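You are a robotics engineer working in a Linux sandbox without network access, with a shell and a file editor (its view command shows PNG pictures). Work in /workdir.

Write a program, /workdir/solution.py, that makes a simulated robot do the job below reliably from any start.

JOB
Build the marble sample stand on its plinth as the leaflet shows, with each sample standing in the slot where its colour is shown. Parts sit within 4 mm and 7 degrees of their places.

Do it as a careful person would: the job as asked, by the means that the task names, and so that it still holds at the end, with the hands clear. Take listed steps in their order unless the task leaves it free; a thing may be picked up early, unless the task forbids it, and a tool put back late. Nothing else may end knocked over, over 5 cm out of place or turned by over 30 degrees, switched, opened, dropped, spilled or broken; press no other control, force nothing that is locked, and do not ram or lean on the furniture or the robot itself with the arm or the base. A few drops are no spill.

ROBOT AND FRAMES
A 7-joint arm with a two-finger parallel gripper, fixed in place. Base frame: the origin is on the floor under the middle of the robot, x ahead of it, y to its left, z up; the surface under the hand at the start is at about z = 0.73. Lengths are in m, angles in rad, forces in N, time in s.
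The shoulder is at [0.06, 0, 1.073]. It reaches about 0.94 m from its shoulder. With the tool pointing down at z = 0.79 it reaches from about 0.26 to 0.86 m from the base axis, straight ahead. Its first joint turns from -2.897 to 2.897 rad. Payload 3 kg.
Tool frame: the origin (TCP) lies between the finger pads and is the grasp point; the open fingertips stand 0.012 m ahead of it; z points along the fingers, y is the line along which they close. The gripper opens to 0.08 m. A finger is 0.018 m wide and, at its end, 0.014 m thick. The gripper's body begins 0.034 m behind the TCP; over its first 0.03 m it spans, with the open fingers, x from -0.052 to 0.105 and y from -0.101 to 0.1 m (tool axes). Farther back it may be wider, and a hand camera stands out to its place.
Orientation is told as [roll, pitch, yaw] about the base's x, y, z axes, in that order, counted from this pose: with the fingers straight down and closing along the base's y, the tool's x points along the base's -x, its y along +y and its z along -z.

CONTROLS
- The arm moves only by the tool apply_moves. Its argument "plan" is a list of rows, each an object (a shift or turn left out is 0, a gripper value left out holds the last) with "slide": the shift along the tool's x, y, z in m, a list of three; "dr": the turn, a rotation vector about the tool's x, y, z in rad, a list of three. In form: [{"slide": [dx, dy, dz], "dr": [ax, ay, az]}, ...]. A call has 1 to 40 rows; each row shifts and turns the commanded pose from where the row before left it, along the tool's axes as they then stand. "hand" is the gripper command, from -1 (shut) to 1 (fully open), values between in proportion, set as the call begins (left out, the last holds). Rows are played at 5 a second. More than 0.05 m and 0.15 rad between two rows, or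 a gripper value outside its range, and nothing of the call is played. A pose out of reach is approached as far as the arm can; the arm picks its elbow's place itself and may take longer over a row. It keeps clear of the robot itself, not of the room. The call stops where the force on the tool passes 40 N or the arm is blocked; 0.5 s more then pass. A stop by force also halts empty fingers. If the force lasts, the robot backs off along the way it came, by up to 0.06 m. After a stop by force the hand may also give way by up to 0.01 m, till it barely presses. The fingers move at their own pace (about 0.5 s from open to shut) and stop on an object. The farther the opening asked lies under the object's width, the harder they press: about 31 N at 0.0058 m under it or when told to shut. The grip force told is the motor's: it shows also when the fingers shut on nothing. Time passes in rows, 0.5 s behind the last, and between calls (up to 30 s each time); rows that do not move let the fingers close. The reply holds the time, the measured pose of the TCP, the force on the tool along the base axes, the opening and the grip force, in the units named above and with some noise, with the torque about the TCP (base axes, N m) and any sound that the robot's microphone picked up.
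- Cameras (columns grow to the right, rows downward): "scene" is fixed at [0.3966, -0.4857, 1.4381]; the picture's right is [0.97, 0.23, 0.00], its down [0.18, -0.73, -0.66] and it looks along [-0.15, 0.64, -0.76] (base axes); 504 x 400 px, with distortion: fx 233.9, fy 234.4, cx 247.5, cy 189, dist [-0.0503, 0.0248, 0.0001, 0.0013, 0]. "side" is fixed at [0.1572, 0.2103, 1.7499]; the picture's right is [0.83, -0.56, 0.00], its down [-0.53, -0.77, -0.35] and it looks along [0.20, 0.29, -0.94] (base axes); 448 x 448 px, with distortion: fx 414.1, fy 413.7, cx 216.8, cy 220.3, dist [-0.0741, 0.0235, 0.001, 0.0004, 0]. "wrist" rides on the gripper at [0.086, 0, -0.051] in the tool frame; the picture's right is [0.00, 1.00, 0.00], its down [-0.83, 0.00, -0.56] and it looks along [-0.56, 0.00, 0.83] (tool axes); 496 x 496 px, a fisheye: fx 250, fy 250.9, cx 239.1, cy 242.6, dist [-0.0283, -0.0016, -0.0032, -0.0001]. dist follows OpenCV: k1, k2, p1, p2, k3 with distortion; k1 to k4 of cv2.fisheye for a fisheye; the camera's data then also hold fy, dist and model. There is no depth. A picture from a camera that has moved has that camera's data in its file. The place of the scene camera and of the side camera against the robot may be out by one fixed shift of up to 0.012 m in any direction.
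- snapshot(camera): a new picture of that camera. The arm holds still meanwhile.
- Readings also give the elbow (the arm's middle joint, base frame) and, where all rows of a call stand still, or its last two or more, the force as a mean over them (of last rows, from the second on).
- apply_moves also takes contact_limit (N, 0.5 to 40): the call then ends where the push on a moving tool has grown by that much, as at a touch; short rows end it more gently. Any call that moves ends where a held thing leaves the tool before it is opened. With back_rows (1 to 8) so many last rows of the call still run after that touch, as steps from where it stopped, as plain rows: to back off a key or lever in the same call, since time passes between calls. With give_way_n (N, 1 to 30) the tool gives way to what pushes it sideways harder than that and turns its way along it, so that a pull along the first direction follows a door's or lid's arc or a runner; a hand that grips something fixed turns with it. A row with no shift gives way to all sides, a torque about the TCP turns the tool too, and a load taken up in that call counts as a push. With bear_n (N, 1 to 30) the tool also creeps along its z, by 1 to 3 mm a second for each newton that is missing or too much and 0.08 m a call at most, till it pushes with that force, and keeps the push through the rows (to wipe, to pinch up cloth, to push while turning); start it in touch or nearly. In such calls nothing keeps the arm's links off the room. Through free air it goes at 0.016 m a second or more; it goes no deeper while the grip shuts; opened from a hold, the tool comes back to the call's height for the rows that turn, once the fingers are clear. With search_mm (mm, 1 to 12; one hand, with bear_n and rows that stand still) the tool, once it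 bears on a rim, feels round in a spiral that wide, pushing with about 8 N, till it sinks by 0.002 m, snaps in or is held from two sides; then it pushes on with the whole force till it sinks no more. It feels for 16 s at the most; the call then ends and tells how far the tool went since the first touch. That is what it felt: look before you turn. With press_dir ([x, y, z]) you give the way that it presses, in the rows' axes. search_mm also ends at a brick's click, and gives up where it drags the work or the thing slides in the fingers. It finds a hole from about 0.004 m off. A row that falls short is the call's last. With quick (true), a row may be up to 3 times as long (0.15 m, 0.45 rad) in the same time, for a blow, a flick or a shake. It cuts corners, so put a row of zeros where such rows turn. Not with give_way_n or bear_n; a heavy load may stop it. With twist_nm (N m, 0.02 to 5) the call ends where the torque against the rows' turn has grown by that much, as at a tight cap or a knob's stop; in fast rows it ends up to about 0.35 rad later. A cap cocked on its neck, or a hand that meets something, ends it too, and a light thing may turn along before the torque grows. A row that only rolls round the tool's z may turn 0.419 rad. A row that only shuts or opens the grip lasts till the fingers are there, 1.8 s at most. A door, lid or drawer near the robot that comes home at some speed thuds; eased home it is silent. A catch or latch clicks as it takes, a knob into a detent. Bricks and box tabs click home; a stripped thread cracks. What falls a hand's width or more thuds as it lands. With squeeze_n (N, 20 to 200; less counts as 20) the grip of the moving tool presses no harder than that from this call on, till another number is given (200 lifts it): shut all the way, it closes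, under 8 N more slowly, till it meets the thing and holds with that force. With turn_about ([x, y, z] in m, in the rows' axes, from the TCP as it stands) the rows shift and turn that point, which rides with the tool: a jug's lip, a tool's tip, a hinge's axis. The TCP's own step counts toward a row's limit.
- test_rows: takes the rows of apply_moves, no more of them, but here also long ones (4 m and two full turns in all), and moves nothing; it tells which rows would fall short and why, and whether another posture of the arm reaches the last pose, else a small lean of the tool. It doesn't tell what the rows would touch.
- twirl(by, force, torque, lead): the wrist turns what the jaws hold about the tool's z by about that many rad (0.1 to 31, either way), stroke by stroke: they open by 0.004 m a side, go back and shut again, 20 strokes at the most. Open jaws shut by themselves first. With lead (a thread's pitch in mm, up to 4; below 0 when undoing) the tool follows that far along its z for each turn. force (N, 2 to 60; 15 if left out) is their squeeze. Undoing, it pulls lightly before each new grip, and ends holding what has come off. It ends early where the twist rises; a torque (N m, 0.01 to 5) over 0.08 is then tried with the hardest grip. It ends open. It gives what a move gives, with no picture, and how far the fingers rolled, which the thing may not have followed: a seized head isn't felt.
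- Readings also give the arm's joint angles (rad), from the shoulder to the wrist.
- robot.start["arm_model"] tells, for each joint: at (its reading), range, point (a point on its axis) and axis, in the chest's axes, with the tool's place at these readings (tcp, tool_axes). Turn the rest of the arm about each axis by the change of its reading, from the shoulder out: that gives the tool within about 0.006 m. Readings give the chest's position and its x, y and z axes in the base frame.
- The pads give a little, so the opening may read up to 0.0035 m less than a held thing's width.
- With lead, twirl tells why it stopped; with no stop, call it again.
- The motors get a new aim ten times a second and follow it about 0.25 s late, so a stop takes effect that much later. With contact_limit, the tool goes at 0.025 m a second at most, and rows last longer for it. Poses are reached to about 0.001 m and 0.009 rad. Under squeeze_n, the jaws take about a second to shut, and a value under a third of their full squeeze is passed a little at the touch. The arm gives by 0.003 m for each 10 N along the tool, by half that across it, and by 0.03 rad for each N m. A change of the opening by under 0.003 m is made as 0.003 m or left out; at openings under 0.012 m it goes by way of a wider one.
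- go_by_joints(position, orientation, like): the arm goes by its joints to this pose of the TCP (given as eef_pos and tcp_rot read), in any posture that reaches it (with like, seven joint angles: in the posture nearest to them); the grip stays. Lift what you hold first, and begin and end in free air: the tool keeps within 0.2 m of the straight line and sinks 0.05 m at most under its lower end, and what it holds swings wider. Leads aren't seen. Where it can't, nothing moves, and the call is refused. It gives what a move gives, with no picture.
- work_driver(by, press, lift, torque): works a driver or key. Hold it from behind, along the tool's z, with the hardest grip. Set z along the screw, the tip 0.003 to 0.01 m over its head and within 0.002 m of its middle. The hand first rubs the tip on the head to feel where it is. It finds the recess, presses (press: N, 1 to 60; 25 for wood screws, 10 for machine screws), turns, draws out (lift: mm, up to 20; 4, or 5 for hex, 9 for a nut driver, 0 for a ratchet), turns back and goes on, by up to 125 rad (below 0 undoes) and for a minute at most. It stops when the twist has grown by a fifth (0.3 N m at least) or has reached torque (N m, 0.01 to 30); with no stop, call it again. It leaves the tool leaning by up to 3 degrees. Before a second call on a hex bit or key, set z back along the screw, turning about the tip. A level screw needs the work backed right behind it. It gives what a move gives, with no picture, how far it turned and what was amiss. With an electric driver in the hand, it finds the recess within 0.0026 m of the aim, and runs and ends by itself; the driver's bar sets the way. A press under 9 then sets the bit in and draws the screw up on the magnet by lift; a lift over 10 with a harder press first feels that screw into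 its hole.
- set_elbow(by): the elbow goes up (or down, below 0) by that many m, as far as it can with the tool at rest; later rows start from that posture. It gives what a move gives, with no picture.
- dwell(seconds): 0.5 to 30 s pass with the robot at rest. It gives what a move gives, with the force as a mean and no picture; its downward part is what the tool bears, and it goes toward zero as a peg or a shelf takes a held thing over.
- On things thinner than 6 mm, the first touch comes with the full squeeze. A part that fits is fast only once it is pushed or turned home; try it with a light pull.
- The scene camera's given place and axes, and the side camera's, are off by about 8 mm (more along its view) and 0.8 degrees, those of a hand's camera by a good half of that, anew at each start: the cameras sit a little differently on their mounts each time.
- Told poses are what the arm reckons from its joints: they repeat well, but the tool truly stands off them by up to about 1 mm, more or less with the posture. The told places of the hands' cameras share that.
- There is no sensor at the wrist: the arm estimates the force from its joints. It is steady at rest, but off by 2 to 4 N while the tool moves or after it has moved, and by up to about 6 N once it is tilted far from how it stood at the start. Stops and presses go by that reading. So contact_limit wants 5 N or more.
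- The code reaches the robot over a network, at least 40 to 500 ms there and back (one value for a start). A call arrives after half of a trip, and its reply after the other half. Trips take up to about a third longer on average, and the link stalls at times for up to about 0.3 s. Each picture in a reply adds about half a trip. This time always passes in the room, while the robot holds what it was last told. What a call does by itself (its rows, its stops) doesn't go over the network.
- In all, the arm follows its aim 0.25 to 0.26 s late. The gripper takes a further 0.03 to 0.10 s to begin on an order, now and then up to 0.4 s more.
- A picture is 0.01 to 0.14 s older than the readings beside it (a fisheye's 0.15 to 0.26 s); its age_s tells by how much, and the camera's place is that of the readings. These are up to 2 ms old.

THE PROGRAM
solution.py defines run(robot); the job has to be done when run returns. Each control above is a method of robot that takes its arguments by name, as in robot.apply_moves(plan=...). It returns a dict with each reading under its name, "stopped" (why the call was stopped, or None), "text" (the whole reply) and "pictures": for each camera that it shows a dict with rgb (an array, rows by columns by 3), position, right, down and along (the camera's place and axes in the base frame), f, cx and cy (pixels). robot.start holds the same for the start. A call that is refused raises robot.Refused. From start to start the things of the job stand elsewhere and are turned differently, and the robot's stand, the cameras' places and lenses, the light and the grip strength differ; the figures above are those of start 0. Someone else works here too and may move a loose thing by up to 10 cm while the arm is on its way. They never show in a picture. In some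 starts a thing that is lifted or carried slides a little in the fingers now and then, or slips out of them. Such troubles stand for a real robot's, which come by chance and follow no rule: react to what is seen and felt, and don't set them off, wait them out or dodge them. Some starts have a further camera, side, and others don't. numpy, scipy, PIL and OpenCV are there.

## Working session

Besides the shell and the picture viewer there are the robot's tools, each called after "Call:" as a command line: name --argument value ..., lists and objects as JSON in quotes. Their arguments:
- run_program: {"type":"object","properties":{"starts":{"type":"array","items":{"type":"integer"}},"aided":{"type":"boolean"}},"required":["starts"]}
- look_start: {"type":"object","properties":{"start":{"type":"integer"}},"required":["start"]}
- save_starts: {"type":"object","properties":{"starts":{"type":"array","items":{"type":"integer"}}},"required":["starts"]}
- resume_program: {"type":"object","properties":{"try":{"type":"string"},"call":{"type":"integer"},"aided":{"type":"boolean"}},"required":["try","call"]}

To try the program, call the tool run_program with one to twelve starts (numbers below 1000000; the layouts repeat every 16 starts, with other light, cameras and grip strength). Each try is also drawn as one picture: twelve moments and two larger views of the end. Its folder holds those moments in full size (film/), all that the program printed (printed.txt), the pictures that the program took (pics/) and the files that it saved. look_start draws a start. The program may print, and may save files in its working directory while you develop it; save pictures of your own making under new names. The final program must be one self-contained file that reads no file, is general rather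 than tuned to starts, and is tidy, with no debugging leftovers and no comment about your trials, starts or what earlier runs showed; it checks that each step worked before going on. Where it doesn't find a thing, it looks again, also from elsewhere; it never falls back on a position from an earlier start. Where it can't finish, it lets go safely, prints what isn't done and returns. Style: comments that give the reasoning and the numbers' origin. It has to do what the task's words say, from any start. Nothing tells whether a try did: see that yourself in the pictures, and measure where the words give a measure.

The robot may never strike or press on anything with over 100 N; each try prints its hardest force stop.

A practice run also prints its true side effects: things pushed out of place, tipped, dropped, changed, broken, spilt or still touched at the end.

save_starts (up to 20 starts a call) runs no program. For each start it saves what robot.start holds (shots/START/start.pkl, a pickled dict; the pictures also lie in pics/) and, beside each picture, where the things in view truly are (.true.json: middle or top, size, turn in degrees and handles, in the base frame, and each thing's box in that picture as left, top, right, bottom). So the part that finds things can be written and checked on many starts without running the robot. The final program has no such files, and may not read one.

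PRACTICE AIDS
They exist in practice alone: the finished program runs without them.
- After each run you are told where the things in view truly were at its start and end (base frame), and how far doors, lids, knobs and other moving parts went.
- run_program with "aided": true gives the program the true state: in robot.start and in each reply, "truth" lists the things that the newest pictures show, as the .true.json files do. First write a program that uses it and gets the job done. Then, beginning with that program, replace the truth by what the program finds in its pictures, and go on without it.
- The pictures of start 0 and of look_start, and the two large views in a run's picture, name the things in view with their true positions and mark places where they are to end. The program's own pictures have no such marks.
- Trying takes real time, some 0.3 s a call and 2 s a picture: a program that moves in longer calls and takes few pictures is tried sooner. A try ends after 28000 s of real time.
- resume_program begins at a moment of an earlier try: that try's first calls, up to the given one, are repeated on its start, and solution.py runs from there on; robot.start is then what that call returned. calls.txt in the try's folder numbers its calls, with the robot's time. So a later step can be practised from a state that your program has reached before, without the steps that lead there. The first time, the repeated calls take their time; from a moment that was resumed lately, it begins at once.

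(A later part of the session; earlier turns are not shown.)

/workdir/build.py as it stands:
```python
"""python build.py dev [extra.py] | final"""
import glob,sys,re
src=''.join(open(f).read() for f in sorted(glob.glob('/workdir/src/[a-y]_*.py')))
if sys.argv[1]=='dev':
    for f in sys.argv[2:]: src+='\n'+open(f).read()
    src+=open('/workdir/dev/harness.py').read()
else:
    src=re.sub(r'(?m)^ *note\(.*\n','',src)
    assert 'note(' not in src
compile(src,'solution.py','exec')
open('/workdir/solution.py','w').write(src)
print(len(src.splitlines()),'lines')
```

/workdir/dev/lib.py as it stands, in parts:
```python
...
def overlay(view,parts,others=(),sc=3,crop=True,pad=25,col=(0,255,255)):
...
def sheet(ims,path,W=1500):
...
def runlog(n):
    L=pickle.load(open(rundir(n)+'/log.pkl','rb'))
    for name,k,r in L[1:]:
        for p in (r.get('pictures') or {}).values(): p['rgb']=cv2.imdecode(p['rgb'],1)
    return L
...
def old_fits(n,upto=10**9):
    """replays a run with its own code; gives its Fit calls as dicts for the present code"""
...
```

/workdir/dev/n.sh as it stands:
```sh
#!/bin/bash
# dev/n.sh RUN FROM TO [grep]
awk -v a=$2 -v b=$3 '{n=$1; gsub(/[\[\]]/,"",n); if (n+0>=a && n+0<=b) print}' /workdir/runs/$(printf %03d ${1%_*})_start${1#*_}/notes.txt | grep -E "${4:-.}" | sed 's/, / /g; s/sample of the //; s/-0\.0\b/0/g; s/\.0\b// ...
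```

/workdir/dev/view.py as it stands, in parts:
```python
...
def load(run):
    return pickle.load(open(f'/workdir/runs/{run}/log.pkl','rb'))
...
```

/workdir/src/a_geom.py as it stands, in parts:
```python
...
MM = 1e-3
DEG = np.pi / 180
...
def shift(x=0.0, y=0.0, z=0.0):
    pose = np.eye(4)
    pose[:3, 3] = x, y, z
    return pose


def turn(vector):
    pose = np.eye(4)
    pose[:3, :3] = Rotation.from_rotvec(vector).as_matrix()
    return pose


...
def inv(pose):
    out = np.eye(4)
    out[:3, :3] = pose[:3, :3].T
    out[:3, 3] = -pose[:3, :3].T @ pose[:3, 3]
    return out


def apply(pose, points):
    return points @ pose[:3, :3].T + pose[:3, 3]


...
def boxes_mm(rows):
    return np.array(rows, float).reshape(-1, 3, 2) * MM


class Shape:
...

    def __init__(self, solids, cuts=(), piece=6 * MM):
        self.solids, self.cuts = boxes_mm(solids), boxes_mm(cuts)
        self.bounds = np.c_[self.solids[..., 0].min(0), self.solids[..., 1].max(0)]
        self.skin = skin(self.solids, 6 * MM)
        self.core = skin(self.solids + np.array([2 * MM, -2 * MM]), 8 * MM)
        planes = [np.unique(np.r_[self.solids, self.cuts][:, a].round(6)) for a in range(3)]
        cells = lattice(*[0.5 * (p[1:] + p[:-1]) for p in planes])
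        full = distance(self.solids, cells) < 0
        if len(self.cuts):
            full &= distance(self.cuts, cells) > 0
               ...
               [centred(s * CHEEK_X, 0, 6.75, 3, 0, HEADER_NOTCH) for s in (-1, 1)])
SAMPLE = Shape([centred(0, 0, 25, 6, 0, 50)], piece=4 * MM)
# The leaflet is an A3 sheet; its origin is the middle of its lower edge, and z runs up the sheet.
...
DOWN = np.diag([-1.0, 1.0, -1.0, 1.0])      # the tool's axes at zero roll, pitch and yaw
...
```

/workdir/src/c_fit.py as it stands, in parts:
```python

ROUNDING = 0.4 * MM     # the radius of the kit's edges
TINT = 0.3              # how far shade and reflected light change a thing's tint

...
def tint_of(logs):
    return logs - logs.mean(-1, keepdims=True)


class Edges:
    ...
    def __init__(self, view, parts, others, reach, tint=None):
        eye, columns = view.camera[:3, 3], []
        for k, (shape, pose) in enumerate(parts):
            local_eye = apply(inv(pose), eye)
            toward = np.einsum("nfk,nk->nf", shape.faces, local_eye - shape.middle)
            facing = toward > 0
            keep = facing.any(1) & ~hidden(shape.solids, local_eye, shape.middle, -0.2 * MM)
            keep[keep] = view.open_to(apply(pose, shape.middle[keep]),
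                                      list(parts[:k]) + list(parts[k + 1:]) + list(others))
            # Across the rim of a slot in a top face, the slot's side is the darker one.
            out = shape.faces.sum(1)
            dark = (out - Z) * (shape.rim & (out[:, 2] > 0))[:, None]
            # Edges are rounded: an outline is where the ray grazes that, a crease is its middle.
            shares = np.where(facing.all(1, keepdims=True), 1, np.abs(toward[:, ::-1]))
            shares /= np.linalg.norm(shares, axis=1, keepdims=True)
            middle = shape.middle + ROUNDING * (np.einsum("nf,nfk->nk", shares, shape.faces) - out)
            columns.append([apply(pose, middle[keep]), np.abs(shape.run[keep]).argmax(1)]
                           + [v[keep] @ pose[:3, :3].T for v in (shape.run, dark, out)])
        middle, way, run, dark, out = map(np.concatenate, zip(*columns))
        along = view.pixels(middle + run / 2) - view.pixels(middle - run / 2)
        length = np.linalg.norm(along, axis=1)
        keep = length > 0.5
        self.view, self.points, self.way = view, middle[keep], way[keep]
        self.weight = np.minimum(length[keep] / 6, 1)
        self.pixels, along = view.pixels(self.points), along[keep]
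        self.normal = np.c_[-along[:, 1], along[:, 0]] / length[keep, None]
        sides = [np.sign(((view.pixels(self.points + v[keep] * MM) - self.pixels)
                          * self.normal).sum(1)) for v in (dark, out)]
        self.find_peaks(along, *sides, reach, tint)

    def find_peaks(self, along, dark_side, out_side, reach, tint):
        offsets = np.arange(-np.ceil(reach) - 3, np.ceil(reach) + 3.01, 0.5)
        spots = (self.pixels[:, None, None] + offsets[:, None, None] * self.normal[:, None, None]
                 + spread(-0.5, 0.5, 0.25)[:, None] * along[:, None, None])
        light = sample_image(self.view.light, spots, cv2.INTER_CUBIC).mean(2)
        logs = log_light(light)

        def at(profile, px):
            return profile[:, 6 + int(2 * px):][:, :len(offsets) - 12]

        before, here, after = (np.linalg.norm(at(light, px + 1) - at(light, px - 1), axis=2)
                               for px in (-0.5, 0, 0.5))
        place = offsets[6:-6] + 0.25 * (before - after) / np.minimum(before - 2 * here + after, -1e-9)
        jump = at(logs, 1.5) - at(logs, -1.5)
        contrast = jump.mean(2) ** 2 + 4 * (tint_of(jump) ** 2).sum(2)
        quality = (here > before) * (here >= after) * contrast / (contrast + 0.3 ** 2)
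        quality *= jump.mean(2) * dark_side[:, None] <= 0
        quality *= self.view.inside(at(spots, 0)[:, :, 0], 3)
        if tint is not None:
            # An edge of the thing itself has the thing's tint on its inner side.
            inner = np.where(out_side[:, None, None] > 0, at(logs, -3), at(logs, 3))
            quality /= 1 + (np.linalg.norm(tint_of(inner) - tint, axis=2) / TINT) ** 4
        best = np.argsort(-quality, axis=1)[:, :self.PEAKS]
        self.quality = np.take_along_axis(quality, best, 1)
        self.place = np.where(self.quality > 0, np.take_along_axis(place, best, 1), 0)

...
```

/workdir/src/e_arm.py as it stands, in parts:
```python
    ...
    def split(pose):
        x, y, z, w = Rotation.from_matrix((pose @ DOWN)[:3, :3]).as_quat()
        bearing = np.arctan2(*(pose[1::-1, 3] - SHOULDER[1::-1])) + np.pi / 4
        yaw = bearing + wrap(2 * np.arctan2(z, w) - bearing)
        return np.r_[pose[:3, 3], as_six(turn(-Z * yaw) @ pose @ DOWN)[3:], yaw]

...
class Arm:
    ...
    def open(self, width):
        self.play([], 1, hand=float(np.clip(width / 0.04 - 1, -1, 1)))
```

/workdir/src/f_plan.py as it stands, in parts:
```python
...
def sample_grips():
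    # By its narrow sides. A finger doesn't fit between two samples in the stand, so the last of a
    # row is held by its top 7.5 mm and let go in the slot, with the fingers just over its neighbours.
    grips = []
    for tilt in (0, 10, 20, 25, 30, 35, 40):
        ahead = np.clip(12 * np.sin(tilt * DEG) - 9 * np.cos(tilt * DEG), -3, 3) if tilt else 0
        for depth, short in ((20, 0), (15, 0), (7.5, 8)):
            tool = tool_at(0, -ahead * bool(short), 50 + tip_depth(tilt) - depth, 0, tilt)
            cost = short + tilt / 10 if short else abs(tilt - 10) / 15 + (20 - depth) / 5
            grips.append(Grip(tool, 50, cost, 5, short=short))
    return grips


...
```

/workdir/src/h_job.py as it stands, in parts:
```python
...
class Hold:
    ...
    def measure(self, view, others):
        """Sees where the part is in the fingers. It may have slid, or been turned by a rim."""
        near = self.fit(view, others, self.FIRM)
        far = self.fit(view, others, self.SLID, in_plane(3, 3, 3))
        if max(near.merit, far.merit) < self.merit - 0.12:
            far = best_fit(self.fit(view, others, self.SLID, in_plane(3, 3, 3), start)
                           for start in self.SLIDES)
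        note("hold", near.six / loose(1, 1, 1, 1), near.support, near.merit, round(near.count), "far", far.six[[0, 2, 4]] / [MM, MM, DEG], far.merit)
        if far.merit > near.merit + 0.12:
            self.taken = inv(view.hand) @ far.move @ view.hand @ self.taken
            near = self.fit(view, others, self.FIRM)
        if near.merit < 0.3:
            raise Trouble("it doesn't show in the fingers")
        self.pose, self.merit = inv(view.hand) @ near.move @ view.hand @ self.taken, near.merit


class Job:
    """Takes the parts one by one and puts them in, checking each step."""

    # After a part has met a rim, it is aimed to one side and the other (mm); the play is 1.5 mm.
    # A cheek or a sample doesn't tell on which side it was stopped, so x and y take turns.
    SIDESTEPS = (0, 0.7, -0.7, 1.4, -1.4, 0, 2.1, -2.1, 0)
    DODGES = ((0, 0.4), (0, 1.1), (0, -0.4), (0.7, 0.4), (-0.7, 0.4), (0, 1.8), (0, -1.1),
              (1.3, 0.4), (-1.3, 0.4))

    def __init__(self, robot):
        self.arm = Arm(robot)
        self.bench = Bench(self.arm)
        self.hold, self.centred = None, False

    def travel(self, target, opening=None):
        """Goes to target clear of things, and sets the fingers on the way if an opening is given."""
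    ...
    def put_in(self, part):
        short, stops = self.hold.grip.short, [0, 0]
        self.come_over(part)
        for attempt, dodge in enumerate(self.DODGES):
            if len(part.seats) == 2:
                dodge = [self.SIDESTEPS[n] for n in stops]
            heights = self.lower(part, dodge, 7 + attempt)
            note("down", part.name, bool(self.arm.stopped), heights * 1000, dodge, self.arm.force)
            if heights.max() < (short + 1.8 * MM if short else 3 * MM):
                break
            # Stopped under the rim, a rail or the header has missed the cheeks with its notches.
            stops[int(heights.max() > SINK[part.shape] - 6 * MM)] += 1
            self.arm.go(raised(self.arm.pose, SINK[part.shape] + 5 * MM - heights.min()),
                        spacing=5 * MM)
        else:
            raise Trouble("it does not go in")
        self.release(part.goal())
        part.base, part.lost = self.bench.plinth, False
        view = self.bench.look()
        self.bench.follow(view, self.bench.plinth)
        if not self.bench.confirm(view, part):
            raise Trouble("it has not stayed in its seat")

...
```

```bash
cd /workdir && python - <<'E'
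def sub(f,a,b,n=1):
    s=open(f).read(); assert s.count(a)>=1,(f,a); open(f,'w').write(s.replace(a,b) if n==0 else s.replace(a,b,n))
A='src/a_geom.py';C='src/c_fit.py'
sub(A,"piece=6 * MM):\n        self.solids, self.cuts = boxes_mm(solids), boxes_mm(cuts)","piece=6 * MM, rounding=0.3 * MM):\n        self.solids, self.cuts, self.rounding = boxes_mm(solids), boxes_mm(cuts), rounding")
sub(A,"piece=4 * MM)","piece=4 * MM, rounding=1.2 * MM)")
sub(C,"ROUNDING = 0.4 * MM     # the radius of the kit's edges\nTINT = 0.3              #","TINT = 0.3      #")
sub(C,'''            middle = shape.middle + ROUNDING * (np.einsum("nf,nfk->nk", shares, shape.faces) - out)''','''            middle = shape.middle + shape.rounding * ((shares[..., None] * shape.faces).sum(1) - out)''')
sub('src/f_plan.py',"(7.5, 8)","(7, 8.3)")
sub('src/f_plan.py',"top 7.5 mm","top 7 mm")
sub('src/h_job.py','''((0, 0.4), (0, 1.1), (0, -0.4), (0.7, 0.4), (-0.7, 0.4), (0, 1.8), (0, -1.1),
              (1.3, 0.4), (-1.3, 0.4))''','''((0, 0), (0, 0.8), (0, -0.8), (0.7, 0), (-0.7, 0), (0, 1.6), (0, -1.6), (1.3, 0),
              (-1.3, 0))''')
sub('src/h_job.py',"short + 1.8 * MM","short + 1.5 * MM")
E
cat > /tmp/t.py <<'E'
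exec(open('/workdir/dev/lib.py').read())
ims=[]
for run,ii in (('13_21',(183,204,224)),('13_47',(187,))):
    L=runlog(run);F=old_fits(run)
    for i in ii:
        for j in (i-4,i-3,i-2,i-1,i+1,i+2):
            r=L[j][2]
            if 'eef_pos' in r:
                t=[t for t in r['truth'] if 'yellow' in t['name']]
                if t: print(run,j,((np.array(t[0]['centre'])-r['eef_pos'])*1000).round(1),t[0]['tilt'],r['grip_width'],r['tcp_rot'],end=' ; ') if j in(i-3,i-1) else 0
        print()
        fs=[f for f in F if f['i']==i and f['who'][:2]==['fit','measure']]
        for f in (fs[0],fs[-1]):
            a=f['args'];ims.append(overlay(a['views'][0],[(s,f['move']@p) for s,p in a['parts']],a['others'],sc=2,pad=30))
sheet(ims,'/tmp/a.png',1500)
E
python /tmp/t.py; dev/n.sh 13_21 174 240 'grip c' | cut -c1-120
```

```text
13_21 180 [ -0.4   1.1 -15.7] 0 0.0119 [0.002, -0.004, 1.449] ; 13_21 182 [  0.    1.  -15.7] 1 0.0119 [-0.004, 0.003, 1.449] ; 
13_21 201 [  0.2  -2.1 -12.2] 0 0.0119 [0.005, 0.005, 1.578] ; 13_21 203 [  0.4  -1.3 -12.2] 0 0.0119 [0.0, 0.0, 1.578] ; 
13_21 221 [  0.4  -2.7 -11.7] 0 0.0119 [0.004, -0.006, 1.557] ; 13_21 223 [ -0.4  -2.6 -12.2] 0 0.0119 [0.0, 0.001, 1.557] ; 
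13_47 184 [ -0.7  -0.2 -15.2] 0 0.0119 [0.0, 0.007, -0.649] ; 13_47 186 [ -0.1   0.3 -14.6] 0 0.0119 [-0.003, 0.0, -0.649] ; 
[174] grip centre front row 0 [0 0 40 0 0 180] 0 0 [0.48 0.43 -1.05] True
[188] grip centre front row 0 [0 10.35 35 -35.18 35.18 84.92] 0 0 [0.52 1.28 0] True
[195] grip centre front row 0 [0 0 40 0 0 180] 0 0 [0.34 0.17 -1.6] True
[209] grip centre front row 0 [0 0 40 0 0 180] 0 0 [0.34 0.17 -1.57] True
[215] grip centre front row 0 [0 0 40 0 0 0] 0 0 [0.34 0.17 -1.57] True
[229] grip centre front row 0 [0 0 40 0 0 0] 0 0 [0.34 0.17 0.79] True
```

View /tmp/a.png

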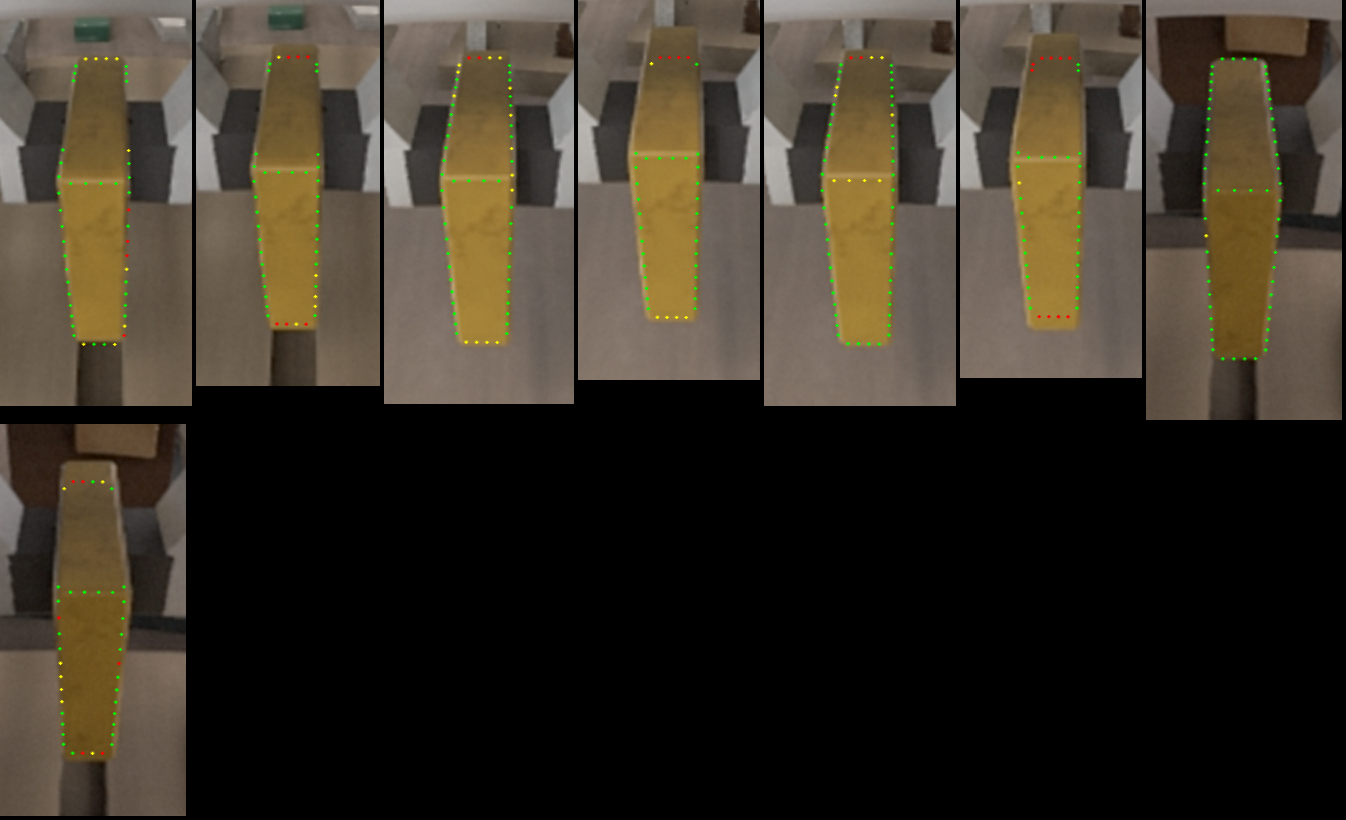

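```bash
cd /workdir && python - <<'E'
def sub(f,a,b,n=1):
    s=open(f).read(); assert s.count(a)>=1,(f,a); open(f,'w').write(s.replace(a,b) if n==0 else s.replace(a,b,n))
C='src/c_fit.py'
sub(C,"np.arange(-np.ceil(reach) - 3, np.ceil(reach) + 3.01, 0.5)","np.arange(-np.ceil(reach) - 6, np.ceil(reach) + 6.01, 0.5)")
sub(C,"profile[:, 6 + int(2 * px):][:, :len(offsets) - 12]","profile[:, 12 + int(2 * px):][:, :len(offsets) - 24]")
sub(C,"offsets[6:-6]","offsets[12:-12]")
sub(C,'''            # An edge of the thing itself has the thing's tint on its inner side.
            inner = np.where(out_side[:, None, None] > 0, at(logs, -3), at(logs, 3))
            quality /= 1 + (np.linalg.norm(tint_of(inner) - tint, axis=2) / TINT) ** 4
''','''            # An edge of the thing itself has its tint on the inner side, if need be past a gleam.
            inner = [np.where(out_side[:, None, None] > 0, at(logs, -px), at(logs, px))
                     for px in (3, 6)]
            quality /= 1 + (np.linalg.norm(tint_of(np.array(inner)) - tint, axis=3).min(0) / TINT) ** 4
''')
sub('src/h_job.py',"if far.merit > near.merit + 0.12:","if far.merit > near.merit + 0.18:")
sub('src/h_job.py',"if near.merit < 0.3:","if near.merit < 0.25:")
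E
python dev/plan_test.py 0 2 3 5 15 2>&1 | cut -c1-700 | sed 's/.*head/head/' ; python build.py dev
cat > dev/check.py <<'E'
exec(open('/workdir/dev/lib.py').read())
# usage: check.py RUN : final errors from the last truth, slides and slips seen in the truth
T={'black':(-62,-58,765),'yellow':(0,-58,765),'green':(62,-58,765),'red':(-62,-12,807),'white':(0,-12,807),'blue':(62,-12,807),'brown':(-62,34,849),'pink':(0,34,849),'grey':(62,34,849),'header':(0,66,903)}
def tool(r):
    R=np.eye(4);R[:3,:3]=Rotation.from_euler('xyz',r['tcp_rot']).as_matrix();return shift(*r['eef_pos'])@R@DOWN
for d in sorted(glob.glob('/workdir/runs/%03d_start*'%int(sys.argv[1])),key=lambda d:int(d.split('start')[-1])):
    L=pickle.load(open(d+'/log.pkl','rb'));ev=[];ref=None;n0=0
    for i,(n,k,r) in enumerate(L):
        if 'eef_pos' not in r or 'truth' not in r: continue
        if k.get('hand',0)>-1 and 'hand' in k: ref=None
        if r.get('stopped') and 'left the tool' in r['stopped']:
            t=[t for t in r['truth'] if t['name']==nm];t=min(t,key=lambda t:np.linalg.norm(np.array(t['centre'])-r['eef_pos'])) if t else {}
            ev.append('[%d] SLIP %s (+%d calls, up %.0f) -> %s tilt %s'%(i,nm.split()[0],i-n0,(r['eef_pos'][2]-z0)*1000,t.get('centre'),t.get('tilt')));ref=None
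        if k.get('hand')==-1 and r['grip_width']>.003:
            t=min([t for t in r['truth'] if 'holder' not in t['name'] and 'plinth' not in t['name']],key=lambda t:np.linalg.norm(np.array(t['centre'])-r['eef_pos']))
            nm=t['name'];ref=apply(inv(tool(r)),np.array(t['centre']));n0=i;z0=r['eef_pos'][2];tl=t['tilt']
        elif ref is not None:
            ts=[t for t in r['truth'] if t['name']==nm]
            if ts:
                ps=[apply(inv(tool(r)),np.array(t['centre'])) for t in ts];j=np.argmin([np.linalg.norm(p-ref) for p in ps]);p=ps[j]
                if np.linalg.norm(p-ref)>.002 and np.linalg.norm(p-ref)<.05:
                    ev.append('[%d] slide %s (+%d%s) %s tilt %s>%s'%(i,nm.split()[0],i-n0,' feel' if 'contact_limit' in k else '',((p-ref)*1000).round(1),tl,ts[j]['tilt']));ref=p
                tl=ts[j]['tilt']
    last={}
    for n,k,r in L[-6:]:
        for t in r.get('truth',[]): last.setdefault(t['name'],{})[tuple(np.round(t['centre'],2))]=t
    bad=[];worst=0
    if 'stand plinth' in last:
        p=list(last['stand plinth'].values())[-1];F=inv(shift(*p['centre'][:2])@turn(Z*p['yaw']*DEG))
        for nm,want in [(k,[v]) for k,v in T.items()]+[('stepped',[(-104,20,823),(104,20,823)]),('rail',[(0,-12,782),(0,34,824)])]:
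            got=[apply(F,np.array(t['centre']))*1000 for n,ts in last.items() if nm in n for t in ts.values()]
            for w in want:
                e=min([np.linalg.norm(g-w) for g in got],default=99)
                if e>4: bad.append(nm)
                else: worst=max(worst,e)
    N=open(d+'/notes.txt').read()
    print(d.split('/')[-1],'calls',len(L),'worst %.1f'%worst,'BAD' if bad else 'ok',len(bad) or '','downs',N.count('] down '),'troubles',N.count('TROUBLE'))
    for e in ev: print('    ',e)
E
python dev/check.py 13
```

```text
head(45,0,36 t15 r3 0.672) s(0,0,43 t10 r0 0.635) s(0,3,58 t25 r0 0.706) s(0,0,55 t0 r0 0.637) s(0,0,43 t10 r0 0.671) s(0,0,43 t10 r0 0.601) s(0,0,55 t0 r0 0.558) s(0,0,45 t25 r0 0.548) s(0,0,45 t30 r0 0.669) s(0,3,56 t10 r0 0.667)
head(45,0,36 t0 r0 0.637) s(0,0,43 t10 r0 0.523) s(0,0,43 t10 r0 0.612) s(0,0,40 t15 r0 0.588 RELAY) s(0,0,55 t0 r0 0.342) s(0,0,43 t10 r0 0.571) s(0,0,43 t10 r0 0.477) s(0,0,55 t0 r0 0.464) s(0,0,45 t25 r0 0.455) s(0,0,45 t25 r0 0.537) s(0,0,55 t0 r0 0.548)
head(45,0,36 t16 r6 0.686) s(0,0,43 t10 r0 0.605) s(0,0,44 t20 r0 0.669) s(0,0,40 t0 r0 0.653 RELAY) s(0,0,55 t0 r0 0.405) s(0,0,43 t10 r0 0.654) s(0,0,43 t10 r0 0.558) s(0,0,55 t0 r0 0.549) s(0,0,45 t25 r0 0.537) s(0,0,45 t25 r0 0.615) s(0,0,55 t0 r0 0.627)
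head(45,0,36 t0 r0 0.550) s(0,0,43 t10 r0 0.457) s(0,0,43 t10 r0 0.552) s(0,0,55 t0 r0 0.478) s(0,0,43 t10 r0 0.499) s(0,0,43 t10 r0 0.419) s(0,0,55 t0 r0 0.387) s(0,0,45 t25 r0 0.381) s(0,0,45 t25 r0 0.489) s(0,0,55 t0 r0 0.497)
head(80,0,42 t16 r6 0.712) s(0,0,43 t10 r0 0.641) s(0,0,44 t20 r0 0.704) s(0,0,40 t0 r0 0.689 RELAY) s(0,0,55 t0 r0 0.425) s(0,0,44 t20 r0 0.665) s(0,0,43 t10 r0 0.593) s(0,0,55 t0 r0 0.585) s(0,0,45 t25 r0 0.573) s(0,0,45 t25 r0 0.649) s(0,0,55 t0 r0 0.662)
1627 lines
013_start21 calls 260 worst 1.4 BAD 7 downs 7 troubles 3
013_start32 calls 263 worst 0.8 BAD 7 downs 7 troubles 0
013_start35 calls 78 worst 0.0 BAD 14 downs 0 troubles 7
     [27] SLIP stepped (+2 calls, up 50) -> [0.757, 0.416, 0.832] tilt 11
013_start47 calls 277 worst 1.5 BAD 7 downs 8 troubles 0
     [116] slide yellow (+1 feel) [ 5.6  1.  21.8] tilt 0>0
     [117] slide yellow (+2) [ 7.2  5.5 26.8] tilt 0>0
```

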